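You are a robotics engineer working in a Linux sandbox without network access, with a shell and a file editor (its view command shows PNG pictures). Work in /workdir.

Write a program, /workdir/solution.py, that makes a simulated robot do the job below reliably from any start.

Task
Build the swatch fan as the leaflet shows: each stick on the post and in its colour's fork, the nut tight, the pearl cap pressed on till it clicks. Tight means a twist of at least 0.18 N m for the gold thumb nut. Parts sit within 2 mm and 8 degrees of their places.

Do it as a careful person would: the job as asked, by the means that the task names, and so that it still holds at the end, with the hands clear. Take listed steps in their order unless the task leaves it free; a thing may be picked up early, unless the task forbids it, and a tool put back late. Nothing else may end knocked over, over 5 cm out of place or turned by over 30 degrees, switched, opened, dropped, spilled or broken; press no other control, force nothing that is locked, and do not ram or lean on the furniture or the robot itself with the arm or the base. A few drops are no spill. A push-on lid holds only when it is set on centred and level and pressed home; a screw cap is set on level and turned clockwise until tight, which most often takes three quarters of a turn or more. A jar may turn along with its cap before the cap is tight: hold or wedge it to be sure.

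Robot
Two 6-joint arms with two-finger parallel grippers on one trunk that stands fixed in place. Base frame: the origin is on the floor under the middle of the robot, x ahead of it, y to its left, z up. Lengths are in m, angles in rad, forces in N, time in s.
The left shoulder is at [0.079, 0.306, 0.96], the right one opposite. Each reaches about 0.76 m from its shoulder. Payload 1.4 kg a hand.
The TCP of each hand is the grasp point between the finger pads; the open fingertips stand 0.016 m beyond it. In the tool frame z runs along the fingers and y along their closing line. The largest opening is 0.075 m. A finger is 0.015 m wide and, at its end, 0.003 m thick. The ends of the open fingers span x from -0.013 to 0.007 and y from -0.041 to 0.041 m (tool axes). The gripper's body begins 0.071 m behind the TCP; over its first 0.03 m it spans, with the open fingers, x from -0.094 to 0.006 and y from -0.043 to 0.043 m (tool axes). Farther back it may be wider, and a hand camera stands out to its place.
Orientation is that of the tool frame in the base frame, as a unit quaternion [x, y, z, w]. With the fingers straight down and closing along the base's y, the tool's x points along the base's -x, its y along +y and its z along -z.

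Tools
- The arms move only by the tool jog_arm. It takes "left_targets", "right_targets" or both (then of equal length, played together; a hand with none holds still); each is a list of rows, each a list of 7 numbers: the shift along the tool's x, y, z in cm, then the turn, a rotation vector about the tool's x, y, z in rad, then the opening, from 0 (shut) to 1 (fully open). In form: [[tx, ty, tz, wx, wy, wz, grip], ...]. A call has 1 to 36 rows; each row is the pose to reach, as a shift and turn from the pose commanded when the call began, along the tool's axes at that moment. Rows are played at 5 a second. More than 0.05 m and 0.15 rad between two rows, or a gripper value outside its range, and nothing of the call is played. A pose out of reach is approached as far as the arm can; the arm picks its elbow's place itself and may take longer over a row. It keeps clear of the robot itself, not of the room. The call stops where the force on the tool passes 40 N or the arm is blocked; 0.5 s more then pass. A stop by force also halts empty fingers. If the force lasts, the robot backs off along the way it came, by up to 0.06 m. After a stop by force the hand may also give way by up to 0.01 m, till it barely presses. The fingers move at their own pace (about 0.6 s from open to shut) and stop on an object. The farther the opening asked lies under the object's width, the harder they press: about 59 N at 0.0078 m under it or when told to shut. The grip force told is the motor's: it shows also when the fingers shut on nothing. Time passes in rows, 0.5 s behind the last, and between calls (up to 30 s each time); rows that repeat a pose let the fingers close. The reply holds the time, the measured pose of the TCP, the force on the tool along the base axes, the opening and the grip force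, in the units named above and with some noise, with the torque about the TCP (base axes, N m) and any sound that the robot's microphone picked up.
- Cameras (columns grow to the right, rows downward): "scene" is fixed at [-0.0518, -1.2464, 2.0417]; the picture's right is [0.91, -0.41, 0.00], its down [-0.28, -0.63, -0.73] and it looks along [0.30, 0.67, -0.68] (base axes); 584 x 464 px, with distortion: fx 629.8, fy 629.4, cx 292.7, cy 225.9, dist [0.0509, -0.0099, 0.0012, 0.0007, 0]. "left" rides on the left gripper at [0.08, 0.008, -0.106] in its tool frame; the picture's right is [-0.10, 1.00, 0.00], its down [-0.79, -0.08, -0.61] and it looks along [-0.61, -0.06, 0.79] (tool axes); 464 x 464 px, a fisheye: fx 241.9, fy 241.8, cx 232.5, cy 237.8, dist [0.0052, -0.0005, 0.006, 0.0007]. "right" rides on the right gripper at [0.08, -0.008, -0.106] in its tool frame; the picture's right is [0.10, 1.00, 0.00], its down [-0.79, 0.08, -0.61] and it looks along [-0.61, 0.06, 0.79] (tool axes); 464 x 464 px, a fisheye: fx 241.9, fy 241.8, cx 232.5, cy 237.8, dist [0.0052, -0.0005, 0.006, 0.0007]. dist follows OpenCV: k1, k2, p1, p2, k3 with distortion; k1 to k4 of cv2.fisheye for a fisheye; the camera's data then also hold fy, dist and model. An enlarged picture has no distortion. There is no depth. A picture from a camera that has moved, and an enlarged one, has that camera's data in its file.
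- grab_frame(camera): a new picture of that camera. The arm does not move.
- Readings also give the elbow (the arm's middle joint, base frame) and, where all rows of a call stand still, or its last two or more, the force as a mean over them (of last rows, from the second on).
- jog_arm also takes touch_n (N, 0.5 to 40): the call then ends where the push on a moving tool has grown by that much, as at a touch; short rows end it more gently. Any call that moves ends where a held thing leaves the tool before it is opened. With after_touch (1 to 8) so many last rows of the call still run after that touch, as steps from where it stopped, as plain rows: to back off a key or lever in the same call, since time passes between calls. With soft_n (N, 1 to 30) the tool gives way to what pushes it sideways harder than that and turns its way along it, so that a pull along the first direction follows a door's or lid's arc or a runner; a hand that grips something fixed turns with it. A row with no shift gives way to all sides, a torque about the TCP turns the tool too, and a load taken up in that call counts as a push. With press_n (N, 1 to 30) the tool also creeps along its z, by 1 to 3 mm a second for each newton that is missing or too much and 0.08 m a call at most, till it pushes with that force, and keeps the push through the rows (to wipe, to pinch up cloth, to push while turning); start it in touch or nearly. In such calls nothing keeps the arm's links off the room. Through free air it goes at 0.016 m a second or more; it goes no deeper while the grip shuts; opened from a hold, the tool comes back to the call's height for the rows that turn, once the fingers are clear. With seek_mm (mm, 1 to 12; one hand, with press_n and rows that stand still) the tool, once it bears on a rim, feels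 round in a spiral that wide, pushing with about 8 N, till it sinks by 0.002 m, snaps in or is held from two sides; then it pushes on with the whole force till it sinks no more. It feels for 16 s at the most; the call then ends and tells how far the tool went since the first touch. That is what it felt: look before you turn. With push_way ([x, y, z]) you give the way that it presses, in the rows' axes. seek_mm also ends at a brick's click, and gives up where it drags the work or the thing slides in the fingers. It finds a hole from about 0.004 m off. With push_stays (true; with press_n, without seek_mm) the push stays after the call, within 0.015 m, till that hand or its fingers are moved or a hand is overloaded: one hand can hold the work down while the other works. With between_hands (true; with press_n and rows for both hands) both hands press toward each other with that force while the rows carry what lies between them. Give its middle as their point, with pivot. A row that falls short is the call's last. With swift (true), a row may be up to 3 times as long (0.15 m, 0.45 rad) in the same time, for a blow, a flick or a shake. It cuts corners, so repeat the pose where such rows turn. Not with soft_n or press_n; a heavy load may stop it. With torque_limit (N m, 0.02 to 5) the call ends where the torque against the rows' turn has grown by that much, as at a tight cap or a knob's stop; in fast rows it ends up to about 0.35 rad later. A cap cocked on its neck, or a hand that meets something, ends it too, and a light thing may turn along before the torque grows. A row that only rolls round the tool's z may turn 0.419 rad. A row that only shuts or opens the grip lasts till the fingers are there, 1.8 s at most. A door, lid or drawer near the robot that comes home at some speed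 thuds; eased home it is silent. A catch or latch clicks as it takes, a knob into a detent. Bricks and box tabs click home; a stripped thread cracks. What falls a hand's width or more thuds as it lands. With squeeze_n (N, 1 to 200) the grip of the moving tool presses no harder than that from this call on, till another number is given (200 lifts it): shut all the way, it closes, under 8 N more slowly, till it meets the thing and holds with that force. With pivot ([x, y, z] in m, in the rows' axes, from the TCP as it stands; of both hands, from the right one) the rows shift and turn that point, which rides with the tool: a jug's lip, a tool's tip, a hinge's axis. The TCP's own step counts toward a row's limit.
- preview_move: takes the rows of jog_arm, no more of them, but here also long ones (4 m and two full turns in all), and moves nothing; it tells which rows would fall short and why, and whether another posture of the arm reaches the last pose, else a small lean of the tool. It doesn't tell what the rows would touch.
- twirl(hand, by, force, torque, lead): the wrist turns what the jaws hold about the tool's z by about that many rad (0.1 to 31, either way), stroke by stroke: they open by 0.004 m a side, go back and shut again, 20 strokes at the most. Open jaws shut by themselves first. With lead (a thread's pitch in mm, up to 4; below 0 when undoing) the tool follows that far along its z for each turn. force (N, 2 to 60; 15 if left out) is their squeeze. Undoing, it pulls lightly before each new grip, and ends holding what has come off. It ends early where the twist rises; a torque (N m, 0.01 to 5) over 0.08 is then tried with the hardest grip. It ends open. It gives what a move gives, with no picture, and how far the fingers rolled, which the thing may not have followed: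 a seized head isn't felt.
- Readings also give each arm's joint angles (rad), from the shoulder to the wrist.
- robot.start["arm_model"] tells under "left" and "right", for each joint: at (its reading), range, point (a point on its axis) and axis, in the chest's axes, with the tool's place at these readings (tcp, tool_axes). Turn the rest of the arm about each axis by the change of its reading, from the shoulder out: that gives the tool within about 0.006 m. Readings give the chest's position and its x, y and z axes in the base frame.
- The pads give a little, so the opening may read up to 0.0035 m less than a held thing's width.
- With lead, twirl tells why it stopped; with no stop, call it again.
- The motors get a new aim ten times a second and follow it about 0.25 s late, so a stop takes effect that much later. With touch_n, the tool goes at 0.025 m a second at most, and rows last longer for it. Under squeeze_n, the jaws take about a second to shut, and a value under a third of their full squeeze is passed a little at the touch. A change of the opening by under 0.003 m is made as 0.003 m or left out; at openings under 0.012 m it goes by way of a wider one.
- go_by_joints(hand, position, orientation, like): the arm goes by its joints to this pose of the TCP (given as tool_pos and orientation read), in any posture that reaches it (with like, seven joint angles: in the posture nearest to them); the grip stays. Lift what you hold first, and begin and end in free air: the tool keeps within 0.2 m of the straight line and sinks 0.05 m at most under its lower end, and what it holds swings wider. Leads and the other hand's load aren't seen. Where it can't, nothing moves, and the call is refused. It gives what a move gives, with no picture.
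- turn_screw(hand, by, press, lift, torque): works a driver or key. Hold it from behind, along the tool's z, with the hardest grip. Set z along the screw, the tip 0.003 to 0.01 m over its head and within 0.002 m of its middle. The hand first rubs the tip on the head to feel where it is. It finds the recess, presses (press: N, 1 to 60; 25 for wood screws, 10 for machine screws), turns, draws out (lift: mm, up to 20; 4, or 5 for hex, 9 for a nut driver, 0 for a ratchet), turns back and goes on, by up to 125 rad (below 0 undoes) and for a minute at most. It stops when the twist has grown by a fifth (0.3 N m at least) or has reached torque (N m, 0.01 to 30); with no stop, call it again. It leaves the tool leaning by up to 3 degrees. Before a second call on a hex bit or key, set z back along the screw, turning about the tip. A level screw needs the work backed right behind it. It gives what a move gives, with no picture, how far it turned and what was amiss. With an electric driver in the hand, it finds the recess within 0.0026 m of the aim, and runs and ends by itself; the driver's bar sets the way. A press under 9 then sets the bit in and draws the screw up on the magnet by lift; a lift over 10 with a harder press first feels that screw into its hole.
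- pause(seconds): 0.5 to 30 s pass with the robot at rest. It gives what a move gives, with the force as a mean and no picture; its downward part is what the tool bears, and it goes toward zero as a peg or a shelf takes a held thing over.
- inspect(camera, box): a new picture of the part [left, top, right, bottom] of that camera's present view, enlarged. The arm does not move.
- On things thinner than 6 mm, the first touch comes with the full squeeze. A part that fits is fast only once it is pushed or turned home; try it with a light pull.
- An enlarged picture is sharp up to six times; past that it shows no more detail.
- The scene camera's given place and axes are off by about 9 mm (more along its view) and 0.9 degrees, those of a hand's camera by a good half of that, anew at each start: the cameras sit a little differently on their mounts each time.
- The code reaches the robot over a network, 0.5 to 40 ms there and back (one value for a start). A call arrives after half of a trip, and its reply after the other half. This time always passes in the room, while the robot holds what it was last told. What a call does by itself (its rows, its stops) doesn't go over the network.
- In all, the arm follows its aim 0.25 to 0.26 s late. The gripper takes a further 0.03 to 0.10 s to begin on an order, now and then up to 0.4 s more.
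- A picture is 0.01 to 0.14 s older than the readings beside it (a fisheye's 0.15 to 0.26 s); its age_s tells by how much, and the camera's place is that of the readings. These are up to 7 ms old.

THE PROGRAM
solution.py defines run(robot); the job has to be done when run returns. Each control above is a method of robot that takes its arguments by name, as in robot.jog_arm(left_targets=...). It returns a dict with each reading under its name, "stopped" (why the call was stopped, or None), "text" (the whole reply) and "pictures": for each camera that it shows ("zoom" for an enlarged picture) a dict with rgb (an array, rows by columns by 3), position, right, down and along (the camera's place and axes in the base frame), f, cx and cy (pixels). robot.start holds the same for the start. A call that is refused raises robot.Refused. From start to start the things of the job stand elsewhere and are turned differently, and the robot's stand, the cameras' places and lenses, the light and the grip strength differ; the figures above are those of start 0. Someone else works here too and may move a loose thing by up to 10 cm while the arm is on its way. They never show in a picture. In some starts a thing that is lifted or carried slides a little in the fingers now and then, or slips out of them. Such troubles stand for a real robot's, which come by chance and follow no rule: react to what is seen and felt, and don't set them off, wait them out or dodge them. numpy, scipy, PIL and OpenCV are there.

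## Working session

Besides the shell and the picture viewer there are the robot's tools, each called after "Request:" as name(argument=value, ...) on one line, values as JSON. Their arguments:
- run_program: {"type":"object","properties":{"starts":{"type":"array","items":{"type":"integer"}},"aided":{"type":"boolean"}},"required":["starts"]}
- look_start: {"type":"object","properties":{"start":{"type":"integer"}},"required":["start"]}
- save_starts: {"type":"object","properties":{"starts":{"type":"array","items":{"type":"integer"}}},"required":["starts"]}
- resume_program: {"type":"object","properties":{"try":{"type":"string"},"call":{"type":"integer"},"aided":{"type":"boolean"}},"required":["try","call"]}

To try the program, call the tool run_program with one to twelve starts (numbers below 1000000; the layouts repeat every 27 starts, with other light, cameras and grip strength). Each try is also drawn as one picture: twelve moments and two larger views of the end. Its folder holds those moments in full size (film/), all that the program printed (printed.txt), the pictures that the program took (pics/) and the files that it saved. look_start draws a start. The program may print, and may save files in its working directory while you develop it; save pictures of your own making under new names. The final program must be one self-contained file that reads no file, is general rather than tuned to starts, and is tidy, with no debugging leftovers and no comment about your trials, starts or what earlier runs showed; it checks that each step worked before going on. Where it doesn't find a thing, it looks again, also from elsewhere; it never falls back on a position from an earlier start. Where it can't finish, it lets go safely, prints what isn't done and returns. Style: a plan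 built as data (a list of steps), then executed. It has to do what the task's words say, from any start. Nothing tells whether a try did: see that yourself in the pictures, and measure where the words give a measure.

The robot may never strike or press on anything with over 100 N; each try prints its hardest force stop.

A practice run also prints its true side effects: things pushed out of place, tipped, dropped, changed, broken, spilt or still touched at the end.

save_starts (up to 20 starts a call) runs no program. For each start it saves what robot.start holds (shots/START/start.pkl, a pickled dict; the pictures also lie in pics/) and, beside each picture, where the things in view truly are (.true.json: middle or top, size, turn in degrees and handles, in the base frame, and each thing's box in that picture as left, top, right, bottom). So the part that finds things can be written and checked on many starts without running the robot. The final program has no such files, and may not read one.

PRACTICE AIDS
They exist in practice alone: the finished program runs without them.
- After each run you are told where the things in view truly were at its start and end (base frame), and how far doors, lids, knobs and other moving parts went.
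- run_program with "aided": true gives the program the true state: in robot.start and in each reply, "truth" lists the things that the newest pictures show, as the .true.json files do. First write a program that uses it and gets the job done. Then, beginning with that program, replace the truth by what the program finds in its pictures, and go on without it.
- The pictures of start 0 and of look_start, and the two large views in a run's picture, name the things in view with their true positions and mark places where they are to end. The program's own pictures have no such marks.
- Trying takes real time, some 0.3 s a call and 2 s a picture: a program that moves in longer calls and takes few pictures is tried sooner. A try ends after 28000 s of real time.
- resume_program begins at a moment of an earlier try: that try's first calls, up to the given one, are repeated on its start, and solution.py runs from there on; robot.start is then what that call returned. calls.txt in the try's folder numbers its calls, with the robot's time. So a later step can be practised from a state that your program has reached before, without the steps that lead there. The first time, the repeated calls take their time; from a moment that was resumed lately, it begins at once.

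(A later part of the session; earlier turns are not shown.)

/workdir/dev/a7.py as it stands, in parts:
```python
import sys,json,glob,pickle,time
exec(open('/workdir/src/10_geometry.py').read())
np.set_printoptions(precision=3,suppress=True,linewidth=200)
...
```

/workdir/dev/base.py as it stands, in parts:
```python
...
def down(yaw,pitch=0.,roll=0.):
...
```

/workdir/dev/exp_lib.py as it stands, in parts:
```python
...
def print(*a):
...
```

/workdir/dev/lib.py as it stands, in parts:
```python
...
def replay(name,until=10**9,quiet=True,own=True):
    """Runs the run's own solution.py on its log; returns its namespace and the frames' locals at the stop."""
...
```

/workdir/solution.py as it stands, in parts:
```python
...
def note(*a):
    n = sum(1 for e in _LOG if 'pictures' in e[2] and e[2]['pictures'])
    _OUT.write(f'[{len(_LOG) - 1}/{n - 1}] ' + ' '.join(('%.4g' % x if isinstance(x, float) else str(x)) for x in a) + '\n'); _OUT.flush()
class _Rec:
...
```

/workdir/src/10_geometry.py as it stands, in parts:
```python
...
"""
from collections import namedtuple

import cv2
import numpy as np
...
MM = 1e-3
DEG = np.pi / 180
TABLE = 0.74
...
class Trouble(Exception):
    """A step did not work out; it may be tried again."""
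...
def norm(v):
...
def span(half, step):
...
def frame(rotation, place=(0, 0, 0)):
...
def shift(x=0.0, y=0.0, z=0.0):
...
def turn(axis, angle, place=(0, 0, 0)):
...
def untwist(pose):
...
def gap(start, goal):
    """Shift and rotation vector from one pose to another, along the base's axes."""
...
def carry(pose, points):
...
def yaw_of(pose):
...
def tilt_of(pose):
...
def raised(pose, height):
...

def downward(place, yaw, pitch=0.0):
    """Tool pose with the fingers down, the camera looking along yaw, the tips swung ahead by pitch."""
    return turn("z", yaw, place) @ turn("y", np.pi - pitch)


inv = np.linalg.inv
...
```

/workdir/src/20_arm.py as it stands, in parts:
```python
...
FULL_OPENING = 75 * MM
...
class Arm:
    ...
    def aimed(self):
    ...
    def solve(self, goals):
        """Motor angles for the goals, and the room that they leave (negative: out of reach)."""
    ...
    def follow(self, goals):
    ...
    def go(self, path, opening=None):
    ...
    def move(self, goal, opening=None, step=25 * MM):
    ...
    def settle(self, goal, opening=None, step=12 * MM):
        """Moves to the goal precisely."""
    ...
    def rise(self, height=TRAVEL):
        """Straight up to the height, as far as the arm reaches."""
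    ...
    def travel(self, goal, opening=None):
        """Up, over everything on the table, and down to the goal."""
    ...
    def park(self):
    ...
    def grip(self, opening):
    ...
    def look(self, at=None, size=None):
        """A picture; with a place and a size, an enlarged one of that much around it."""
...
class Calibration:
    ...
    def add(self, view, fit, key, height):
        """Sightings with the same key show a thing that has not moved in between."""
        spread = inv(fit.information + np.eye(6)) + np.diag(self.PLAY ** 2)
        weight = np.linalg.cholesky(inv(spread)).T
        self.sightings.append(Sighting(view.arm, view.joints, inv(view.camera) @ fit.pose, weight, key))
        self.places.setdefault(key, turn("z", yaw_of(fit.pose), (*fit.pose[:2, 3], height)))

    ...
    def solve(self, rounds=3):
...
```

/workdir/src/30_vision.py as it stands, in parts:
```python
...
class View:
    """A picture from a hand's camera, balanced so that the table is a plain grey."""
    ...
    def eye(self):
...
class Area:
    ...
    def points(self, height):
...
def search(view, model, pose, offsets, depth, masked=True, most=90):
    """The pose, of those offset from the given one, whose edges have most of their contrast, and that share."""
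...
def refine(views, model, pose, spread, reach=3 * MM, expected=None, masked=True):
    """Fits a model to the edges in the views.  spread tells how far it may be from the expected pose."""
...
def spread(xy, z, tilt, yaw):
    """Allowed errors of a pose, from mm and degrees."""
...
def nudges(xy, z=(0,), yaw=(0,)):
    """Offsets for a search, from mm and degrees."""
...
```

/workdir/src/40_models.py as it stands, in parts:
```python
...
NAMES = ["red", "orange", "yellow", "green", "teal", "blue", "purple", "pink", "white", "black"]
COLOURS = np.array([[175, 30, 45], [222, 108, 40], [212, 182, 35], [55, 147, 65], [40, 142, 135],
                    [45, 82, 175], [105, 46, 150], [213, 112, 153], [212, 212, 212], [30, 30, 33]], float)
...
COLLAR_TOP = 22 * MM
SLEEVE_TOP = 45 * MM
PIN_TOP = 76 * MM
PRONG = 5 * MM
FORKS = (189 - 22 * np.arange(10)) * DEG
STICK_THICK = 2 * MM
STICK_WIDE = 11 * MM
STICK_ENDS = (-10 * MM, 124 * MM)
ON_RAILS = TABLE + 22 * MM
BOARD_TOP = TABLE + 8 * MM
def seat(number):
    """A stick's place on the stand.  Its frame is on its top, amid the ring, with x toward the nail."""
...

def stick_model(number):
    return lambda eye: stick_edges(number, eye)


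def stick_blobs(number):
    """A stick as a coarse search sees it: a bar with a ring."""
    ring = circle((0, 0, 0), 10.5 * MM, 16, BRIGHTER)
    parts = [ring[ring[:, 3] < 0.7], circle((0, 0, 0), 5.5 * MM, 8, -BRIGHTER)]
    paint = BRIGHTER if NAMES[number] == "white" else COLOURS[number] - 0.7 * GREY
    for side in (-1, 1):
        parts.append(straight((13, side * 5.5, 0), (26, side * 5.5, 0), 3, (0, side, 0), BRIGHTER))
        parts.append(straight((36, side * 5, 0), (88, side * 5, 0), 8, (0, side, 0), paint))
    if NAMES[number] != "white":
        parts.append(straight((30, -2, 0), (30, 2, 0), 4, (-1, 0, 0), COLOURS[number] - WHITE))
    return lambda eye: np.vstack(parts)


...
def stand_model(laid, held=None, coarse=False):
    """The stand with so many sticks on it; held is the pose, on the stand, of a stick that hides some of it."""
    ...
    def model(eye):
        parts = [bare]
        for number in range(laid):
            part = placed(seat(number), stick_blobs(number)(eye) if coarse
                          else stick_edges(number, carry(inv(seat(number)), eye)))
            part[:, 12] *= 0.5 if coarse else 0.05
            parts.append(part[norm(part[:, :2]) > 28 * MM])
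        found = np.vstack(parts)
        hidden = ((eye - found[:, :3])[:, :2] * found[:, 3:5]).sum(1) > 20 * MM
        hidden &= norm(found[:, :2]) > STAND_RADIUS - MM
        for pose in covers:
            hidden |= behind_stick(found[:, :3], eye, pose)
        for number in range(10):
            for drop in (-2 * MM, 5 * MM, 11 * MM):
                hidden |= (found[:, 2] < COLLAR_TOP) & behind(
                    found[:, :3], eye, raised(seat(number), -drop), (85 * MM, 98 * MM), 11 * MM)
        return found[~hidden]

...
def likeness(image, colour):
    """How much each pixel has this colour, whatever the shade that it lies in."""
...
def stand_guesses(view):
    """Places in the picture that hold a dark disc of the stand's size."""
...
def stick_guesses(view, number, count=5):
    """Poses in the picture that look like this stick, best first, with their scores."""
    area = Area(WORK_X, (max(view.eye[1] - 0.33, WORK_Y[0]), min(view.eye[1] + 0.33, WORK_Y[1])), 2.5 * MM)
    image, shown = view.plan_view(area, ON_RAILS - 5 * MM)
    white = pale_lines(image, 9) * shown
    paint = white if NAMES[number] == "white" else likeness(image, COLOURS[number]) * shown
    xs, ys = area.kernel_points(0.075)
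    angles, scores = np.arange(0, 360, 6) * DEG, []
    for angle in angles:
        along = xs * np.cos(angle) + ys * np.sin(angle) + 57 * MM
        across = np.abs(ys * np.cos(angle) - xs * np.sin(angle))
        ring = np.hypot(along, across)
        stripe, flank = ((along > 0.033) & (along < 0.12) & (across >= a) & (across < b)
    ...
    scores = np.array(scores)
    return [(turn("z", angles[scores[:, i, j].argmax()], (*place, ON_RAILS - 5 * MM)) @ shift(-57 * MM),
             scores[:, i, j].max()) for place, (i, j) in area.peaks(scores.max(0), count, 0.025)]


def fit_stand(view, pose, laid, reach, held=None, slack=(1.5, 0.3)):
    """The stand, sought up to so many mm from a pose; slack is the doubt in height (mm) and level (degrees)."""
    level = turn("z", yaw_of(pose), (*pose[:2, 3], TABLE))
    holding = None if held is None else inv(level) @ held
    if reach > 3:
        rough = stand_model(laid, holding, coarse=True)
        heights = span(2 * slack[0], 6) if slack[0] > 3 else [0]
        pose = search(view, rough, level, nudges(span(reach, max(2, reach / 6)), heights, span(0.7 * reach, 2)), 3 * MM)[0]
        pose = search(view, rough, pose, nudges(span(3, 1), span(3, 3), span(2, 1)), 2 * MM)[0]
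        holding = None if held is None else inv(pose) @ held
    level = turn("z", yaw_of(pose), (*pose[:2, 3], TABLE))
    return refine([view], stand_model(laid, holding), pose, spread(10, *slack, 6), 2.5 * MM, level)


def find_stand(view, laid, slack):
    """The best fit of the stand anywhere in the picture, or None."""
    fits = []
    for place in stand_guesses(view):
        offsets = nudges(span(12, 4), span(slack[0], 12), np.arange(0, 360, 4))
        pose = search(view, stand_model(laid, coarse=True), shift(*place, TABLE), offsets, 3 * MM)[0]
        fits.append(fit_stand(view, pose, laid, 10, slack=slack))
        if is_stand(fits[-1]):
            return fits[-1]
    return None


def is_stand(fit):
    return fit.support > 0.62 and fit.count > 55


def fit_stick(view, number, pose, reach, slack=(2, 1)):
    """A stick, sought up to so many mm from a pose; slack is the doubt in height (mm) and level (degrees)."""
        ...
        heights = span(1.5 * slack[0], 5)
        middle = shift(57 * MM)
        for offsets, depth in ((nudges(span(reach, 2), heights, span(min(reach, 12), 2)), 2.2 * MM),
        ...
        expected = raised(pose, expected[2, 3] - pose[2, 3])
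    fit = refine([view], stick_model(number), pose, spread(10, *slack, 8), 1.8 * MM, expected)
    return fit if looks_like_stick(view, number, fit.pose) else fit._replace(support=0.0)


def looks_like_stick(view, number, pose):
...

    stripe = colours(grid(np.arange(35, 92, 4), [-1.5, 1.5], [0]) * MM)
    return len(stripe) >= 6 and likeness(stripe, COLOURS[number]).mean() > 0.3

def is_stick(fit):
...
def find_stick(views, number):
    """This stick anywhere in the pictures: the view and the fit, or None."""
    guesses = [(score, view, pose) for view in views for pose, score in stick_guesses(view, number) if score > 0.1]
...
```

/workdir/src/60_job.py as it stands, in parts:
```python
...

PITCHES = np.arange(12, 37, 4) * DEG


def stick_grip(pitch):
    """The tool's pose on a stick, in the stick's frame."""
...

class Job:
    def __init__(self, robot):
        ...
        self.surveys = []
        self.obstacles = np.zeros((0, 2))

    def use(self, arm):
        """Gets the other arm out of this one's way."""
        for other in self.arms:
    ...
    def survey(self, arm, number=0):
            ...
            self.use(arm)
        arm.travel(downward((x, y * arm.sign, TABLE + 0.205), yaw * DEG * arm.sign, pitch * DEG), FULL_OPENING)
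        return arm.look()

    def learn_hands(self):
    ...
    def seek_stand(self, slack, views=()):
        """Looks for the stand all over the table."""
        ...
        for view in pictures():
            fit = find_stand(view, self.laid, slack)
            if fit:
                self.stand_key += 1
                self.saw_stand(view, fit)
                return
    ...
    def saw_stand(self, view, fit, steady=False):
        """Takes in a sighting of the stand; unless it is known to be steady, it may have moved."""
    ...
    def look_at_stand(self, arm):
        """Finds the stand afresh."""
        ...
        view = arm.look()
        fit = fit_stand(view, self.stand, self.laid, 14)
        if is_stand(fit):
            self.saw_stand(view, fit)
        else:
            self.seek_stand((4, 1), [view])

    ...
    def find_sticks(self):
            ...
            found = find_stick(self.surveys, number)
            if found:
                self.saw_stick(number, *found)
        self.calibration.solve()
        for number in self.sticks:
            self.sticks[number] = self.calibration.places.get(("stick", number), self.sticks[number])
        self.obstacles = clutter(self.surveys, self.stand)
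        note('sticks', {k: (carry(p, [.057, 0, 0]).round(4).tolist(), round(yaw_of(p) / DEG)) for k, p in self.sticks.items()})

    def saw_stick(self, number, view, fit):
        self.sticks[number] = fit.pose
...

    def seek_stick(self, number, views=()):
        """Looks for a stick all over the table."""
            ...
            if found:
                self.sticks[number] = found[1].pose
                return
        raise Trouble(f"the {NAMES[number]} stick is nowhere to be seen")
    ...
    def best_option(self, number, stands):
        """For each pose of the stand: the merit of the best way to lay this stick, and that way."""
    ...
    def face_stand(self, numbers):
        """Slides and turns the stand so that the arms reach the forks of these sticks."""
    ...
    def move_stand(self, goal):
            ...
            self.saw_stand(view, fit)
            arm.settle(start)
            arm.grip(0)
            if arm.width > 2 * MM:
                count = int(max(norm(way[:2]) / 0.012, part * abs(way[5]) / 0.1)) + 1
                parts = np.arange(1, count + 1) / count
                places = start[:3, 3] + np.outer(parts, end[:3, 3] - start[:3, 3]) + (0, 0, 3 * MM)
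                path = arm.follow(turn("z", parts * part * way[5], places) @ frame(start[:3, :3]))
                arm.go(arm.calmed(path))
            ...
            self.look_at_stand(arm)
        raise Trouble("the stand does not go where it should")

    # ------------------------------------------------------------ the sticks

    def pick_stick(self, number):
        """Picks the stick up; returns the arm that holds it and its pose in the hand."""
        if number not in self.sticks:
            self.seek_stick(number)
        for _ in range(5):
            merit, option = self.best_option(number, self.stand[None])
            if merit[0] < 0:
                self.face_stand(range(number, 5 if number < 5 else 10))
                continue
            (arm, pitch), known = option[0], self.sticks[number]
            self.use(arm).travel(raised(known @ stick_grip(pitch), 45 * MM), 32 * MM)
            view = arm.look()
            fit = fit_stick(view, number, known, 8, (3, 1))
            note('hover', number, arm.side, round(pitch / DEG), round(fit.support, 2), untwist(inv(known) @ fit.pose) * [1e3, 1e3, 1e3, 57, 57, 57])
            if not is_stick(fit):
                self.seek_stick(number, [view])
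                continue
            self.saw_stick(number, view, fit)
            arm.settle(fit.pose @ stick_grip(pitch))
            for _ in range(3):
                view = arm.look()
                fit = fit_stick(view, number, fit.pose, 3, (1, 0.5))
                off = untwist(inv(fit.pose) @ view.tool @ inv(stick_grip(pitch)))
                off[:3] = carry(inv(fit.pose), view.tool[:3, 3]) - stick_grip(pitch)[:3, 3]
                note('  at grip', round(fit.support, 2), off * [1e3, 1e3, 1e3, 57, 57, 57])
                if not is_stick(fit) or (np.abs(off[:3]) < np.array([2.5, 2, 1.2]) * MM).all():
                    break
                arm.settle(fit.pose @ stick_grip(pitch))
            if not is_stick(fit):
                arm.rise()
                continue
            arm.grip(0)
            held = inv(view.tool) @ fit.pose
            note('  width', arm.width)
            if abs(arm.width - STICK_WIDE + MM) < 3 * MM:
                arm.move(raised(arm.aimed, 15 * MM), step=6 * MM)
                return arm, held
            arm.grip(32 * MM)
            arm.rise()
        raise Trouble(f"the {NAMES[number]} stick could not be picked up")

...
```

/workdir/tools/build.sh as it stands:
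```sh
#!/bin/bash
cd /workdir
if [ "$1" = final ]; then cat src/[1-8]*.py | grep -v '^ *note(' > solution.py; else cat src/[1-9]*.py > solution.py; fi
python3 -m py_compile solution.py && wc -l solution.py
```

```bash
cd /workdir; cat runs/007_start1/printed.txt | head -50;  grep -n "def run" -A60 runs/007_start1/solution.py | head -80; cat runs/012_start6/calls.txt | sed -n 44,56p | cut -c1-300
```

```text
right t 4.6 p [ 0.5125 -0.0431  0.884 ] err [0.6 0.7 4. ] [-0.   -0.27  0.22] F [4.5, 3.0, -0.1] w 0.045 0.1  ["right joints allow a turn about the tool's z of: [2.094, -2.094]"]
  pause [-0.3 -0.8  1.3] [0.5, 0.4, -0.2]
right t 7.5 p [ 0.5374 -0.0295  0.803 ] err [-0.6 -0.5  3. ] [-0.   -0.27  0.22] F [-2.8, -1.6, -0.3] w 0.045 0.0  ["right joints allow a turn about the tool's z of: [2.094, -2.094]"]
  pause [-0.6 -0.6  3.3] [-2.0, -0.2, 0.0]
right t 9.8 p [ 0.5394 -0.0284  0.7853] err [ 1.4  0.6 13.3] [ 0.2  -0.57  0.22] F [0.2, 0.5, 5.0] w 0.045 0.0  ["right joints allow a turn about the tool's z of: [2.094, -2.094]"]
  pause [ 1.3  0.5 13.2] [0.1, 0.5, 4.7]
right t 12.5 p [ 0.5343 -0.021   0.7868] err [-3.7  8.  14.8] [ 0.9  -0.07  1.  ] F [-1.1, 0.9, 3.5] w 0.0106 55.0  ["right joints allow a turn about the tool's z of: [2.094, -2.094]"]
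  pause [-3.7  8.  14.8] [-2.1, 0.3, 3.6]
right t 16.1 p [ 0.5321 -0.0242  0.7902] err [ -5.9   4.8 -11.8] [0.1  0.79 1.48] F [-2.3, -0.2, -5.8] w 0.0106 54.8  ["right joints allow a turn about the tool's z of: [2.094, -2.094]"]
  pause [ -5.9   4.8 -12. ] [-3.0, -0.3, -4.9]
right t 21.9 p [ 0.4429 -0.0106  0.7909] err [ 4.9 -1.6 -9.1] [ 0.66 -0.06 -1.38] F [-0.8, -1.8, -1.8] w 0.0108 55.2  ["right joints allow a turn about the tool's z of: [0.698, -3.316]"]
  pause [ 4.9 -1.6 -9.2] [0.3, -1.8, -3.7]
right t 25.4 p [ 0.442  -0.0106  0.7852] err [ 4.  -1.6 15.2] [ 0.63 -0.17 -1.38] F [-3.7, -3.1, 5.8] w 0.0114 54.6  ["right joints allow a turn about the tool's z of: [0.698, -3.316]"]
  pause [ 3.9 -1.6 15.2] [-1.8, -3.6, 5.3]
right t 28.3 p [ 0.4411 -0.0099  0.7831] err [ 3.1 -0.9 13.1] [ 0.44 -0.69 -0.43] F [-1.0, -0.3, 0.6] w 0.0454 0.2  ["right joints allow a turn about the tool's z of: [0.698, -3.316]"]
right t 29.5 p [ 0.4376 -0.0091  0.8572] err [-0.4 -0.1 -2.8] [-0.16 -0.01 -0.07] F [-0.2, -1.3, -0.7] w 0.0454 0.1  ["right joints allow a turn about the tool's z of: [0.698, -3.316]"]
right t 31.3 p [ 0.4219 -0.0188  0.8521] err [1.9 1.2 2.1] [ 0.46 -0.69 -0.23] F [-0.4, 0.0, 0.5] w 0.0454 0.1  ["right joints allow a turn about the tool's z of: [1.396, -2.793]"]
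  pause [1.7 1.1 1.9] [-0.4, 0.7, -0.1]
right t 33.1 p [ 0.4214 -0.0195  0.8533] err [1.1 0.8 2. ] [ 0.34 -0.57 -0.23] F [-1.2, -0.5, -0.1] w 0.0454 0.1  ["right joints allow a turn about the tool's z of: [1.396, -2.793]"]
  pause [1.2 0.9 2. ] [-0.7, -0.6, 0.7]
right t 35.8 p [ 0.4208 -0.0203  0.8522] err [0.6 0.8 1.5] [ 0.23 -0.46 -0.34] F [0.2, 0.3, 0.3] w 0.0454 0.1  ["right joints allow a turn about the tool's z of: [1.396, -2.793]"]
right t 37.3 p [ 0.4238 -0.0175  0.8505] err [1.2 0.6 1.9] [ 0.34 -0.57 -0.23] F [-0.4, -1.2, -0.3] w 0.0454 0.1  ["right joints allow a turn about the tool's z of: [1.396, -2.793]"]
right t 38.1 p [ 0.4157 -0.0221  0.8455] err [-1.8 -0.9 -4.6] [-0.34  0.46 -0.11] F [3.0, 3.1, 0.3] w 0.0454 0.0  ["right joints allow a turn about the tool's z of: [1.396, -2.793]"]
right t 39.2 p [ 0.4138 -0.0224  0.8453] err [-1.5 -2.  -2.2] [-0.46  0.57 -0.11] F [0.2, 1.3, 0.5] w 0.0454 0.0  ["right joints allow a turn about the tool's z of: [1.396, -2.793]"]
  pause [-1.5 -2.  -2.1] [-0.3, -1.0, -0.4]
right t 42.3 p [ 0.4193 -0.0204  0.8522] err [0.8 0.7 2.8] [ 0.23 -0.34 -0.11] F [-1.4, -0.5, -1.4] w 0.0454 0.0  ["right joints allow a turn about the tool's z of: [1.396, -2.793]"]
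right t 43.1 p [ 0.4212 -0.0178  0.8519] err [0.4 0.1 2.2] [ 0.11 -0.34  0.  ] F [-4.1, -3.3, -0.6] w 0.0454 0.1  ["right joints allow a turn about the tool's z of: [1.396, -2.793]"]
right t 44.2 p [ 0.4228 -0.0196  0.8527] err [0.1 1.7 2. ] [ 0.11 -0.34 -0.11] F [-0.5, 0.1, 0.0] w 0.0454 0.1  ["right joints allow a turn about the tool's z of: [1.396, -2.793]"]
right t 45.8 p [ 0.4226 -0.019   0.8514] err [0.8 0.8 2.9] [ 0.11 -0.34  0.  ] F [0.0, 0.2, 1.0] w 0.0454 0.0  ["right joints allow a turn about the tool's z of: [1.396, -2.793]"]
  pause [0.8 0.8 2.9] [-0.3, -0.9, 0.5]
right t 48.0 p [ 0.4167 -0.0224  0.8461] err [-1.5 -1.5 -4.3] [-0.69  0.92  0.  ] F [1.6, 1.4, -0.3] w 0.0454 0.0  ["right joints allow a turn about the tool's z of: [1.396, -2.793]"]
right t 49.2 p [ 0.4168 -0.022   0.8455] err [-1.2 -1.6 -4.2] [-0.69  0.8   0.11] F [1.1, 0.3, 0.3] w 0.0454 0.1  ["right joints allow a turn about the tool's z of: [1.396, -2.793]"]
right t 50.8 p [ 0.4214 -0.0192  0.8524] err [0.3 0.4 1.7] [ 0.11 -0.34  0.  ] F [-0.1, -0.5, 0.2] w 0.0454 0.1  ["right joints allow a turn about the tool's z of: [1.396, -2.793]"]
right t 51.5 p [ 0.4177 -0.0218  0.8479] err [-1.  -1.5 -3.7] [-0.46  0.57  0.  ] F [2.0, 0.7, 0.1] w 0.0454 0.0  ["right joints allow a turn about the tool's z of: [1.396, -2.793]"]
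  pause [-1.4 -1.4 -3.8] [-0.2, 0.7, 0.3]
right t 54.2 p [ 0.4233 -0.0209  0.8553] err [0.3 1.6 2.3] [ 0.23 -0.34  0.  ] F [-1.3, -0.7, -0.6] w 0.0454 0.1  ["right joints allow a turn about the tool's z of: [1.396, -2.793]"]
right t 55.8 p [ 0.4241 -0.0189  0.8535] err [ 1.4 -0.5  3. ] [ 0.23 -0.34  0.  ] F [-1.2, -1.7, -0.4] w 0.0454 0.0  ["right joints allow a turn about the tool's z of: [1.396, -2.793]"]
right t 56.5 p [ 0.4219 -0.018   0.8537] err [ 2.5 -0.9 -0.2] [ 0.   -0.11  0.  ] F [0.2, 0.8, 0.8] w 0.0454 0.1  ["right joints allow a turn about the tool's z of: [1.396, -2.793]"]
right t 57.6 p [ 0.4259 -0.0168  0.8548] err [2.3 0.6 4.1] [ 0.34 -0.46 -0.11] F [-0.9, -1.2, 0.4] w 0.0454 0.0  ["right joints allow a turn about the tool's z of: [1.396, -2.793]"]
  pause [2.3 0.6 4. ] [-1.3, -1.8, -0.7]
right t 60.7 p [ 0.4154 -0.0229  0.8477] err [-2.2 -2.9 -3.6] [-0.8   1.15 -0.11] F [1.2, 0.4, -0.3] w 0.0454 0.1  ["right joints allow a turn about the tool's z of: [1.396, -2.793]"]
right t 61.5 p [ 0.4161 -0.0218  0.8476] err [-1.3 -2.6 -3.3] [-0.57  0.8   0.  ] F [1.6, 0.7, -0.8] w 0.0454 0.1  ["right joints allow a turn about the tool's z of: [1.396, -2.793]"]
right t 62.6 p [ 0.4191 -0.0236  0.8485] err [-2.3 -1.2 -0.2] [-0.46  0.46 -0.11] F [-0.6, 0.0, -0.8] w 0.0454 0.0  ["right joints allow a turn about the tool's z of: [1.396, -2.793]"]
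right t 64.2 p [ 0.4194 -0.0231  0.8499] err [ 0.3 -0.8 -3.6] [-0.46  0.46  0.  ] F [1.3, -0.3, 0.2] w 0.0454 0.1  ["right joints allow a turn about the tool's z of: [1.396, -2.793]"]
  pause [ 0.3 -0.8 -3.6] [1.4, 0.5, 0.1]
right t 66.5 p [ 0.4205 -0.0202  0.8512] err [ 1.5 -0.9  1.7] [ 0.   -0.11  0.  ] F [0.0, 0.0, 0.5] w 0.0454 0.1  ["right joints allow a turn about the tool's z of: [1.396, -2.793]"]
right t 67.6 p [ 0.4253 -0.0175  0.8536] err [ 2.1 -0.1  2.3] [ 0.23 -0.46  0.  ] F [-0.6, -0.8, -0.9] w 0.0454 0.1  ["right joints allow a turn about the tool's z of: [1.396, -2.793]"]
right t 69.2 p [ 0.414  -0.0226  0.8469] err [-1.6 -2.7 -4.5] [-0.8   1.15  0.  ] F [0.5, 0.4, -0.2] w 0.0454 0.1  ["right joints allow a turn about the tool's z of: [1.396, -2.793]"]
79:def run(robot):
80-    try: exp(robot)
81-    finally: pickle.dump(LOG,open('log.pkl','wb'))
82-def exp(robot):
83-    R=Arm(robot,'right'); L=Arm(robot,'left'); tr=truth(robot)
84-    c=np.array(tr['swatch fan stand']['centre']); c[2]=0
85-    a=np.arctan2(c[1]+0.3,c[0]-0.06)
86-    u=np.array([np.cos(a),np.sin(a),0])
87-    R.jmove(T(down(a,rad(20)),c-0.03*u+[0,0,0.88]),g=0.6); R.pause(1)
88-    R.pic('b0'); R.pic('b1',[110,80,350,320])
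89-    R.move(T(down(a,rad(20)),c-0.0*u+[0,0,0.80])); R.pause(0.5)
90-    R.pic('b2'); R.pic('b3',[110,80,350,320])
91-    R.move(T(down(a,rad(20)),c+[0,0,0.772]),step=0.01); R.pause(0.5)
92-    R.pic('b4',[150,130,310,290]); R.pic('b5',[270,150,380,245],cam='scene')
93-    R.move(R.cmd,g=0,hold=2); R.pause(1)
94-    R.pic('b6',[150,130,310,290])
95-    G=R.cmd.copy(); G[2,3]+=0.03
96-    R.move(G,step=0.005); R.pause(1)
97-    R.pic('b7'); R.pic('b8',[270,150,380,245],cam='scene')
98-    G=T(down(a-rad(60),rad(20)),c+[-0.10,0.02,0.80])
99-    R.move(G,step=0.01,astep=0.06); R.pause(1)
100-    R.pic('b9')
101-    G=G.copy(); G[2,3]=0.77
102-    R.move(G,step=0.005); R.pause(1)
103-    R.move(G,g=0.6,hold=2)
104-    G=G.copy(); G[2,3]=0.86
105-    R.move(G); R.pic('c0')
106-    # fine positioning
107-    rng=np.random.default_rng(0)
108-    G=T(down(rad(0)),[0.42,-0.02,0.85]); R.move(G); R.pause(0.5)
109-    for k in range(24):
110-        G2=G.copy(); G2[:3,3]+=rng.normal(size=3)*0.002
111-        R.move(G2,hold=k%3*2); 
112-        if k%4==0: R.pause(1)
44 86.0 s grab_frame
45 104.0 s jog_arm
46 108.9 s jog_arm
47 109.0 s grab_frame
48 112.6 s jog_arm
49 114.2 s jog_arm
50 117.5 s jog_arm
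51 118.9 s jog_arm
52 120.0 s jog_arm
53 122.4 s jog_arm
54 122.4 s grab_frame
55 126.8 s jog_arm
56 126.8 s grab_frame
```

```bash
cd /workdir; python3 tools/pics.py 012_start6 3 1.2 23 25 27 30 32 33
```

```text
(no output)
```

View /workdir/m.png

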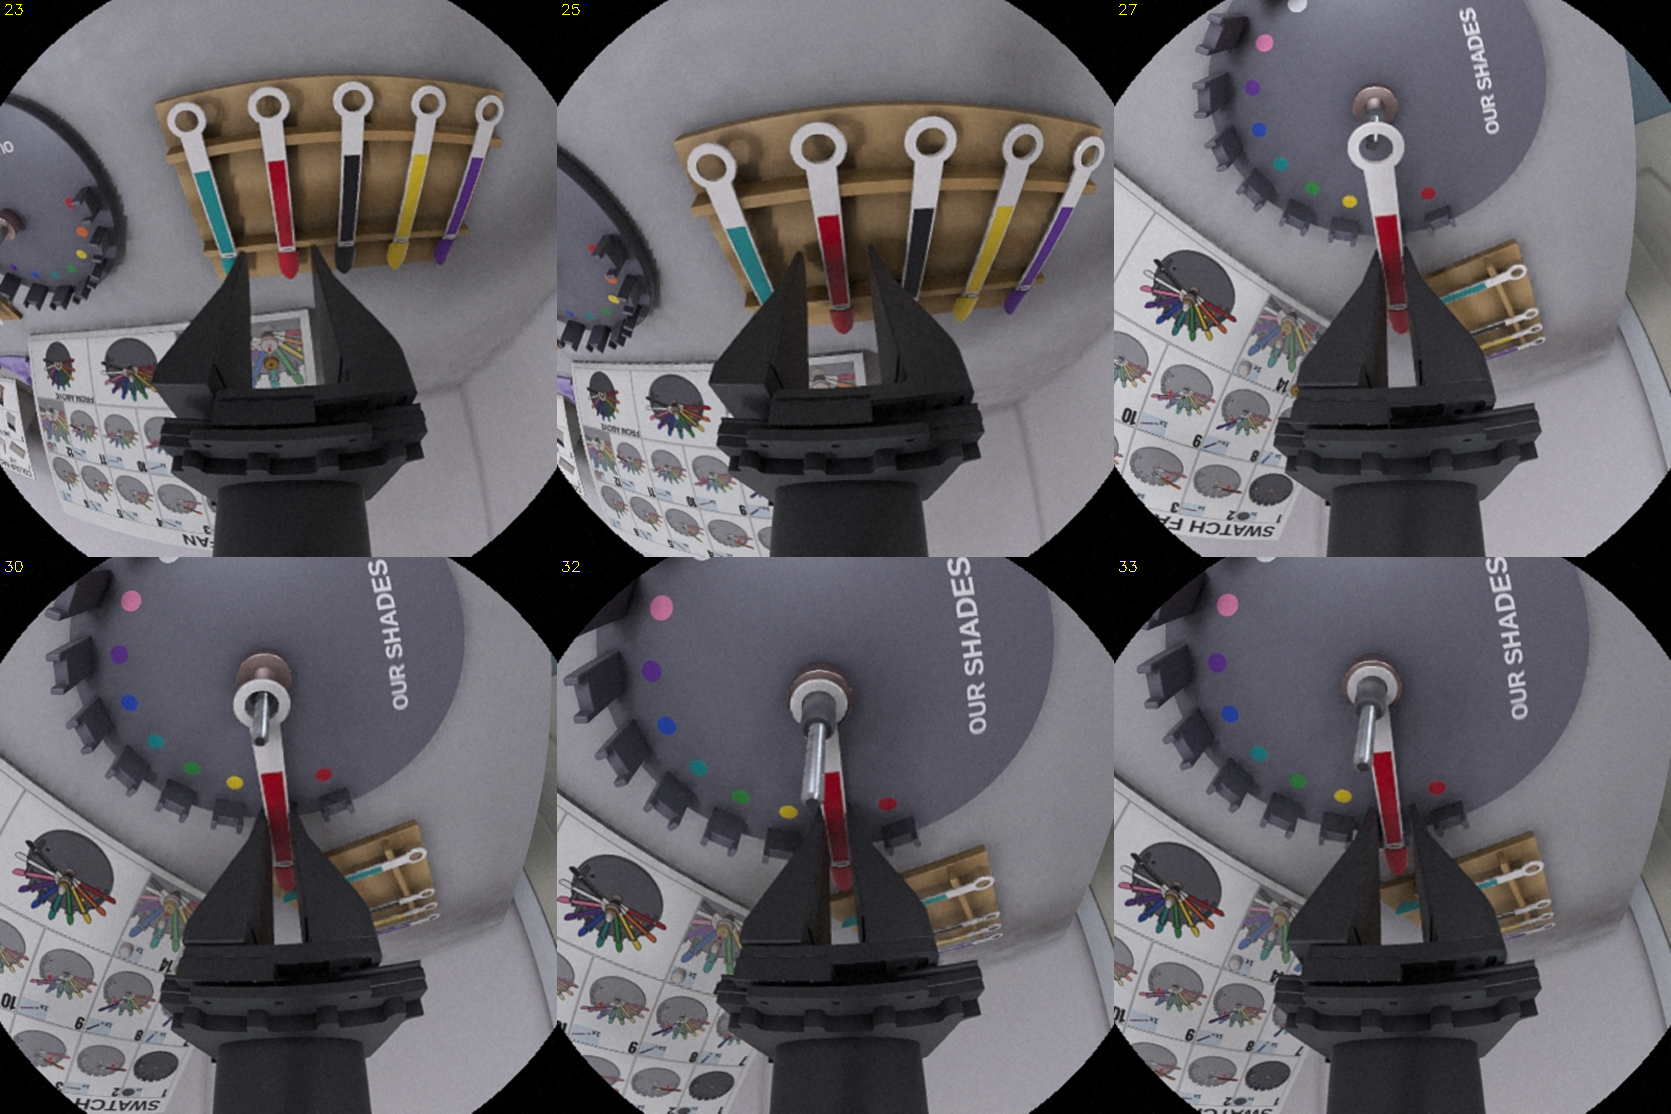

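```bash
cd /workdir; python3 - <<'EOF'
import re
p='src/40_models.py'; s=open(p).read()
old=s[s.index('def fit_stand('):s.index('def is_stand(')]
new='''def fit_stand(view, pose, laid, reach, held=None, slack=(1.5, 0.3)):
    """The stand, sought up to so many mm from a pose; slack is the doubt in height (mm) and level (degrees)."""
    def model(coarse):
        return stand_model(laid, None if held is None else inv(pose) @ held, coarse)

    pose = levelled(pose, TABLE)
    if reach > 3:
        heights = span(2 * slack[0], 6) if slack[0] > 3 else [0]
        for offsets, depth in ((nudges(span(reach, max(2, reach / 6)), heights, span(0.7 * reach, 2)), 3 * MM),
                               (nudges(span(3, 1), span(3, 3), span(2, 1)), 2 * MM),
                               (nudges(span(1, 1), [0], np.add.outer(span(44, 22), span(1, 1)).ravel()), 2 * MM)):
            pose = search(view, model(True), pose, offsets, depth, most=200)[0]
    return refine([view], model(False), pose, spread(10, *slack, 6), 2.5 * MM, levelled(pose, TABLE))


def find_stand(view, laid, slack, near=(), held=None):
    """The stand anywhere in the picture, or None; near holds likely places."""
    for place in [*near, *stand_guesses(view)]:
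        offsets = nudges(span(12, 4), span(slack[0], 12), np.arange(0, 360, 4))
        pose = search(view, stand_model(laid, coarse=True), shift(*place, TABLE), offsets, 3 * MM)[0]
        fit = fit_stand(view, pose, laid, 10, held, slack)
        if is_stand(fit):
            return fit
    return None


'''
s=s.replace(old,new)
s=s.replace("return fit.support > 0.62 and fit.count > 55","return fit.support > 0.74 and fit.count > 55")
s=s.replace("return len(stripe) >= 6 and likeness(stripe, COLOURS[number]).mean() > 0.3",
            "return len(stripe) >= 6 and np.percentile(likeness(stripe, COLOURS[number]), 80) > 0.3")
open(p,'w').write(s)
p='src/10_geometry.py'; s=open(p).read()
s=s.replace('''def downward(''','''def levelled(pose, height):
    return turn("z", yaw_of(pose), (*pose[:2, 3], height))


def downward(''')
open(p,'w').write(s)
p='src/20_arm.py'; s=open(p).read()
s=s.replace('''turn("z", yaw_of(fit.pose), (*fit.pose[:2, 3], height)))''','levelled(fit.pose, height))')
open(p,'w').write(s)
EOF
cat > dev/t3.py <<'EOF'
exec(open('/workdir/dev/lib.py').read())
for until in (54,66,80):
    ns,loc=replay('012_start6',until)
    job=loc['run']['job']; arm=job.arms[0]
    L=pickle.load(open('/workdir/runs/012_start6/log.pkl','rb'))
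    i=max(k for k in range(until+1) if L[k][2].get('pictures'))
    pic=list(L[i][2]['pictures'].items())[0]; arm=[a for a in job.arms if a.side==pic[0]][0]
    v=View(pic[1],arm); t=time.time()
    f=fit_stand(v,job.stand,0,8); print(i,f.support,f.count,yaw_of(f.pose)/DEG,yaw_of(job.stand)/DEG,time.time()-t)
    for k in range(-2,3): print('  ',k,search(v,stand_model(0,None,True),f.pose@turn('z',k*22*DEG),nudges([0]),2*MM,most=200)[1])
    t=time.time(); f=find_stand(v,0,(4,1),[job.stand[:2,3]]); print(f.support,yaw_of(f.pose)/DEG,time.time()-t)
EOF
python3 dev/t3.py
```

```text
54 0.9582947173308619 228 -102.84075149653744 -124.76159500897361 0.15037107467651367
   -2 0.011720407844582443
   -1 0.371140367416005
   0 0.9440058701459694
   1 0.3166010983966148
   2 -0.017150475786355212
0.9582947173308619 -102.87493867852095 0.40752077102661133
65 0.9271948608137045 190 -102.83485590113273 -124.84929085662014 0.09888625144958496
   -2 -0.001381627027925968
   -1 0.36485898890435403
   0 0.9091882437906258
   1 0.29506527830866536
   2 -0.08957415702812938
0.9218415417558886 -102.82028364785508 0.3814692497253418
80 0.9019607843137255 170 -102.68288909364514 -124.65754410962762 0.1493360996246338
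   -2 -0.03365828798449349
   -1 0.35101002283996335
   0 0.8943870633411128
   1 0.27278348327212365
   2 -0.0990777831704545
0.9016203703703703 -102.66006355175222 0.40637636184692383
```

```bash
cd /workdir; python3 - <<'EOF'
p='src/40_models.py'; s=open(p).read()
old=s[s.index('def stick_model('):s.index('def stick_blobs(')]
new='''def behind_post(points, eye):
    """Which points, given on the stand, its post hides from the eye."""
    way = eye - points
    nearest = -(points * way)[:, :2].sum(1) / (way[:, :2] ** 2).sum(1)
    hidden = np.zeros(len(points), bool)
    for radius, top in ((SLEEVE_RADIUS, SLEEVE_TOP), (PIN_RADIUS, PIN_TOP)):
        part = np.clip(nearest, 0, np.maximum((top - points[:, 2]) / way[:, 2], 0))
        hidden |= (points[:, 2] < top) & (norm((points + part[:, None] * way)[:, :2]) < radius + 0.5 * MM)
    return hidden


def past_post(model, on_stand):
    """The model of a thing with this pose on the stand, less what the post hides."""
    def seen(eye):
        found = model(eye)
        return found[~behind_post(carry(on_stand, found[:, :3]), carry(on_stand, eye))]

    return seen


'''
s=s.replace(old,new)
s=s.replace("SLEEVE_TOP = 45 * MM\nPIN_TOP = 76 * MM\n","SLEEVE_TOP, SLEEVE_RADIUS = 45 * MM, 5.4 * MM\nPIN_TOP, PIN_RADIUS = 76 * MM, 2.5 * MM\n")
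s=s.replace('''        for pose in covers:
            hidden''','''        hidden |= behind_post(found[:, :3], eye)
        for pose in covers:
            hidden''')
s=s.replace("def fit_stick(view, number, pose, reach, slack=(2, 1)):","def fit_stick(view, number, pose, reach, slack=(2, 1), stand=None):")
s=s.replace('''    fit = refine([view], stick_model(number), pose, spread(10, *slack, 8), 1.8 * MM, expected)
''','''    model = partial(stick_edges, number)
    if stand is not None:
        model = past_post(model, inv(stand) @ pose)
    fit = refine([view], model, pose, spread(10, *slack, 8), 1.8 * MM, expected)
''')
open(p,'w').write(s)
p='src/10_geometry.py'; s=open(p).read()
s=s.replace("from collections import namedtuple\n","from collections import namedtuple\nfrom functools import partial\n")
open(p,'w').write(s)

p='src/60_job.py'; s=open(p).read()
s=s.replace('''        self.obstacles = np.zeros((0, 2))

''','''        self.obstacles = np.zeros((0, 2))
        self.load = None

''')
s=s.replace('''yaw * DEG * arm.sign, pitch * DEG), FULL_OPENING)
        return arm.look()''','''yaw * DEG * arm.sign, pitch * DEG),
                   FULL_OPENING if arm.opening else None)
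        return arm.look()''')
s=s.replace('''        fit = fit_stand(view, self.stand, self.laid, 14)
        if is_stand(fit):
            self.saw_stand(view, fit)
        else:
            self.seek_stand((4, 1), [view])''','''        self.seek_stand((4, 1), [view])''')
s=s.replace('''            fit = find_stand(view, self.laid, slack)
            if fit:
                self.stand_key += 1
                self.saw_stand(view, fit)''','''            fit = find_stand(view, self.laid, slack, [] if self.stand is None else [self.stand[:2, 3]])
            if fit:
                self.saw_stand(view, fit)''')
s=s.replace('''            if found:
                self.saw_stick(number, *found)
        self.calibration.solve()
        for number in self.sticks:
            self.sticks[number] = self.calibration.places.get(("stick", number), self.sticks[number])
''','''            if found:
                self.sticks[number] = resting(*found)
''')
old=s[s.index('    def saw_stick('):s.index('    def seek_stick(')]
s=s.replace(old,'')
s=s.replace("self.sticks[number] = found[1].pose\n","self.sticks[number] = resting(*found)\n")
s=s.replace('''class Job:''','''def resting(view, fit):
    """A stick's pose from afar.  Depth is uncertain there, so a level one is taken to lie on its rails."""
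    middle = carry(fit.pose, STICK_MIDDLE)
    if abs(middle[2] - ON_RAILS + 4 * MM) > 10 * MM or tilt_of(fit.pose) > 5 * DEG:
        return fit.pose
    middle += (view.eye - middle) * (ON_RAILS - middle[2]) / (view.eye - middle)[2]
    return turn("z", yaw_of(fit.pose), middle) @ shift(*-STICK_MIDDLE)


class Job:''')
old=s[s.index('            arm.settle(start)\n'):s.index('        raise Trouble("the stand does not go')]
new='''            arm.settle(start)
            arm.grip(0)
            if arm.width > 2 * MM:
                self.carry_stand(arm, end[:3, 3] - start[:3, 3], part * way[5])
            arm.grip(45 * MM)
            self.look_at_stand(arm)
'''
s=s.replace(old,new)
s=s.replace('''    # ------------------------------------------------------------ the sticks
''','''    def carry_stand(self, arm, way, angle):
        """Lifts the stand just clear of the table, shifts and turns it, and sets it down."""
        start, low = arm.aimed, arm.pose[2, 3]
        while arm.pose[2, 3] < low + 4 * MM and arm.aimed[2, 3] < low + 28 * MM:
            arm.move(raised(arm.aimed, 5 * MM), step=3 * MM)
        note('lift', (arm.aimed[2, 3] - low) * 1e3, (arm.pose[2, 3] - low) * 1e3)
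        count = int(max(norm(way[:2]) / 0.012, abs(angle) / 0.1)) + 1
        parts = np.arange(1, count + 1) / count
        places = arm.aimed[:3, 3] + np.outer(parts, (*way[:2], 0))
        poses = turn("z", parts * angle, places) @ frame(start[:3, :3])
        try:
            arm.go(arm.follow(poses))
        finally:
            self.stand = turn("z", yaw_of(self.stand) + gap(start, arm.pose)[5], (*arm.pose[:2, 3], TABLE))
            arm.move(raised(arm.aimed, start[2, 3] - arm.aimed[2, 3]), step=4 * MM)

    # ------------------------------------------------------------ the sticks
''')
s=s[:s.index('    def pick_stick(')]+'''    def pick_stick(self, number):
        """Picks the stick up; returns the arm that holds it and its pose in the hand."""
        if number not in self.sticks:
            self.seek_stick(number)
        for _ in range(5):
            merit, option = self.best_option(number, self.stand[None])
            if merit[0] < 0:
                self.face_stand(range(number, 5 if number < 5 else 10))
                continue
            (arm, pitch), known = option[0], self.sticks[number]
            self.use(arm).travel(raised(known @ stick_grip(pitch), 45 * MM), 32 * MM)
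            view = arm.look()
            fit = fit_stick(view, number, known, 8, (3, 1))
            note('hover', number, arm.side, round(pitch / DEG), round(fit.support, 2), untwist(inv(known) @ fit.pose) * [1e3, 1e3, 1e3, 57, 57, 57], 'z', fit.pose[2, 3])
            if not is_stick(fit):
                self.seek_stick(number, [view])
                continue
            self.sticks[number] = fit.pose
            for _ in range(3):
                arm.settle(fit.pose @ stick_grip(pitch))
                view = arm.look()
                fit = fit_stick(view, number, fit.pose, 3, (1, 0.5))
                off = carry(inv(fit.pose), view.tool[:3, 3]) - stick_grip(pitch)[:3, 3]
                note('  at grip', round(fit.support, 2), off * 1e3, 'z', fit.pose[2, 3])
                if not is_stick(fit) or (np.abs(off) < np.array([2.5, 2, 1.5]) * MM).all():
                    break
            if not is_stick(fit):
                arm.rise()
                continue
            arm.grip(0)
            if abs(arm.width - STICK_WIDE + MM) < 3 * MM:
                self.load = Load(arm, arm.aimed)
                del self.sticks[number]
                arm.move(raised(arm.aimed, 15 * MM), step=6 * MM)
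                return arm, inv(view.tool) @ fit.pose
            note('  width', arm.width)
            arm.grip(32 * MM)
            arm.rise()
        raise Trouble(f"the {NAMES[number]} stick could not be picked up")

    def see_both(self, arm, number, held, reach):
        """One picture of the held stick and the stand.  Returns the stick's pose in the hand and from its seat."""
        if arm.width < 6 * MM:
            raise Trouble(f"the {NAMES[number]} stick slipped out of the fingers")
        view = arm.look()
        stick = fit_stick(view, number, view.tool @ held, min(reach, 6), (1.5, 1.5), self.stand)
        if not is_stick(stick):
            stick = fit_stick(view, number, view.tool @ held, 16, (6, 8), self.stand)
        stand = fit_stand(view, self.stand, self.laid, reach, stick.pose)
        if not is_stand(stand):
            stand = find_stand(view, self.laid, (1.5, 0.3), [self.stand[:2, 3]], stick.pose)
        note('    see', round(stick.support, 2), stick.count, stand and round(stand.support, 2), stand and stand.count, 'hand', untwist(inv(view.tool @ held) @ stick.pose) * [1e3, 1e3, 1e3, 57, 57, 57], 'stand', stand and untwist(inv(self.stand) @ stand.pose) * [1e3, 1e3, 1e3, 57, 57, 57])
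        if not is_stick(stick):
            raise Trouble(f"the {NAMES[number]} stick is not seen in the hand")
        if not stand or norm(gap(self.stand, stand.pose)[:3]) > max(2 * reach, 6) * MM:
            raise Trouble("the stand is not where it was")
        self.stand = stand.pose
        return inv(view.tool) @ stick.pose, inv(stand.pose @ seat(number)) @ stick.pose

    def lay_stick(self, number):
        """Threads the stick on the post and lowers it into its fork, looking before each narrow place."""
        arm, held = self.pick_stick(number)
        under = COLLAR_TOP + STICK_THICK * number

        def tool(height):
            return self.stand @ raised(seat(number), height) @ inv(held)

        arm.travel(tool(PIN_TOP + 14 * MM - under))
        held, _ = self.see_both(arm, number, held, 8)
        stages = [(PIN_TOP + 4 * MM - under, 1.8 * MM), (max(SLEEVE_TOP - under, PRONG) + 3 * MM, 0.8 * MM)]
        if stages[-1][0] > PRONG + 12 * MM:
            stages.append((stages[-1][0] - 8 * MM, 3 * MM))
        if stages[-1][0] > PRONG + 5 * MM:
            stages.append((PRONG + 2.5 * MM, 1.0 * MM))
        stages.append((-1.5 * MM, 2 * MM))
        stage = tries = 0
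        for _ in range(24):
            height, tolerance = stages[stage]
            arm.settle(tool(height), step=6 * MM)
            held, lying = self.see_both(arm, number, held, 0)
            ring, fork = carry(lying, STICK_BEARS) - STICK_BEARS - (0, 0, max(height, 0))
            note('  stage', round(height * 1e3, 1), 'ring', ring * 1e3, 'fork', fork * 1e3, 'F', arm.reply[arm.side + '_ft_force'])
            tries += 1
            if stage > 1 and max(ring[2], fork[2]) > 3.5 * MM:
                stage, tries = stage - 1, 0
            elif tries > 2 or max(norm(ring[:2]), abs(fork[1])) < tolerance:
                stage, tries = stage + 1, 0
                if stage == len(stages):
                    break
        else:
            raise Trouble(f"the {NAMES[number]} stick does not go down into its fork")
        arm.move(tool(0.5 * MM), 17 * MM)
        self.load = None
        arm.move(raised(arm.aimed, 20 * MM), step=8 * MM)
        self.check_stick(arm, number)

    def check_stick(self, arm, number):
        view = arm.look()
        stand = fit_stand(view, self.stand, self.laid, 4, self.stand @ seat(number))
        stick = fit_stick(view, number, stand.pose @ seat(number), 3, (1.5, 1.5), stand.pose)
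        off = carry(inv(stand.pose @ seat(number)) @ stick.pose, STICK_BEARS) - STICK_BEARS
        note('laid', number, round(stick.support, 2), round(stand.support, 2), off.ravel() * 1e3, 't', arm.reply['time'])
        if not (is_stand(stand) and is_stick(stick)) or (np.abs(off) > np.array([3, 2.5, 3.5]) * MM).any():
            raise Trouble(f"the {NAMES[number]} stick does not lie in its fork")
        self.saw_stand(view, stand)
        self.calibration.solve(2)
        self.laid += 1


def plan(job):
    return [
        ("find the fingertips", job.learn_hands),
        ("calibrate the arms", job.calibrate),
        ("find the sticks", job.find_sticks),
        ("bring the stand within reach", job.face_stand, range(5)),
        *[(f"lay the {NAMES[number]} stick", job.lay_stick, number) for number in range(5)],
        ("turn the stand", job.face_stand, range(5, 10)),
        *[(f"lay the {NAMES[number]} stick", job.lay_stick, number) for number in range(5, 10)],
    ]


def run(robot):
    job = Job(robot)
    for name, step, *arguments in plan(job):
        step(*arguments)
        note('DONE', name, job)
    for arm in job.arms:
        arm.park()
'''
s=s.replace("PITCHES = np.arange(12, 37, 4) * DEG\n","PITCHES = np.arange(12, 37, 4) * DEG\nLoad = namedtuple(\"Load\", \"arm taken_at\")\n")
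open(p,'w').write(s)
p='src/40_models.py'; s=open(p).read()
s=s.replace("ON_RAILS = ","STICK_MIDDLE = np.array([57, 0, 0]) * MM\nSTICK_BEARS = np.array([(0, 0, 0), (91, 0, 0)]) * MM\nON_RAILS = ",1)
s=s.replace("middle = shift(57 * MM)","middle = shift(*STICK_MIDDLE)").replace("@ shift(-57 * MM),","@ shift(*-STICK_MIDDLE),").replace("+ 57 * MM\n","+ STICK_MIDDLE[0]\n")
open(p,'w').write(s)
EOF
cat > src/90_dev.py <<'EOF'


# ---- dev tail
import pickle, traceback, glob, io, os, time as _time
np.set_printoptions(precision=2, suppress=True, linewidth=220)
_OUT = open('out.txt', 'w'); _LOG = []; _STATE = {}
class _P(pickle.Pickler):
    def persistent_id(s, o):
        if isinstance(o, type) and globals().get(o.__name__) is o and o.__module__ == Job.__module__: return o.__name__
        if isinstance(o, _Rec): return '_robot'
class _U(pickle.Unpickler):
    def persistent_load(s, n): return _STATE['robot'] if n == '_robot' else globals()[n]
def note(*a):
    n = sum(1 for e in _LOG if e[2].get('pictures'))
    if a[0] == 'DONE':
        job = a[2]; a = a[:2]
        last = _LOG[-1][2]
        with open(f'snap_{len(_LOG) - 1 + _STATE.get("base", 0):04d}_{last.get("time", 0):.2f}.pkl', 'wb') as f:
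            _P(f).dump((job, a[1], _STATE['robot'].start, len(_LOG) - 1 + _STATE.get('base', 0), _STATE.get('reading')))
    _OUT.write(f'[{len(_LOG) - 1}/{n - 1}] ' + ' '.join(('%.4g' % x if isinstance(x, float) else str(x)) for x in a) + '\n'); _OUT.flush()
class _Rec:
    def __init__(s, robot): s._r = robot; s.start = robot.start; s.Refused = robot.Refused; _LOG.append(('start', {}, robot.start))
    def __getattr__(s, name):
        def call(**kw):
            try: r = getattr(s._r, name)(**kw)
            except s.Refused as e:
                note('REFUSED', name, e); _LOG.append((name, kw, {'refused': str(e)})); raise
            _LOG.append((name, kw, r))
            x = [l for l in r.get('text', '').split('\n') if not l.startswith(('left_', 'right_', 'chest', 'time:')) and 'joints allow' not in l and l.strip()]
            if name not in ('grab_frame', 'inspect') and (x or r.get('stopped')): note('   >>', name, r.get('stopped') or '', ' | '.join(x)[:500])
            return r
        return call
_run, _Job, _plan = run, Job, plan
def run(robot):
    global plan
    rec = _STATE['robot'] = _Rec(robot); t0 = _time.time()
    try:
        if os.path.exists('/workdir/dev/resume.txt') and robot.start.get('time', 1) > 0.5:
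            job, done, start, base, _ = _U(open(open('/workdir/dev/resume.txt').read().strip(), 'rb')).load()
            rec.start = start; _STATE['base'] = base; _STATE['resumed'] = job
            fresh = Job(rec)
            for k, v in fresh.__dict__.items(): job.__dict__.setdefault(k, v)
            for a, b in zip(job.arms, fresh.arms):
                for k, v in b.__dict__.items(): a.__dict__.setdefault(k, v)
            def plan(j):
                j.__dict__ = job.__dict__
                steps = _plan(j)
                return steps[[s[0] for s in steps].index(done) + 1:]
        if os.path.exists('/workdir/dev/hook.py'): exec(open('/workdir/dev/hook.py').read(), globals())
        _run(rec)
    except Exception:
        note(traceback.format_exc()); print(traceback.format_exc()[-300:])
    finally:
        note('END real', _time.time() - t0, 'cpu', _time.process_time())
        pickle.dump(_LOG, open('log.pkl', 'wb'))
EOF
tools/build.sh
```

```text
1426 solution.py
```

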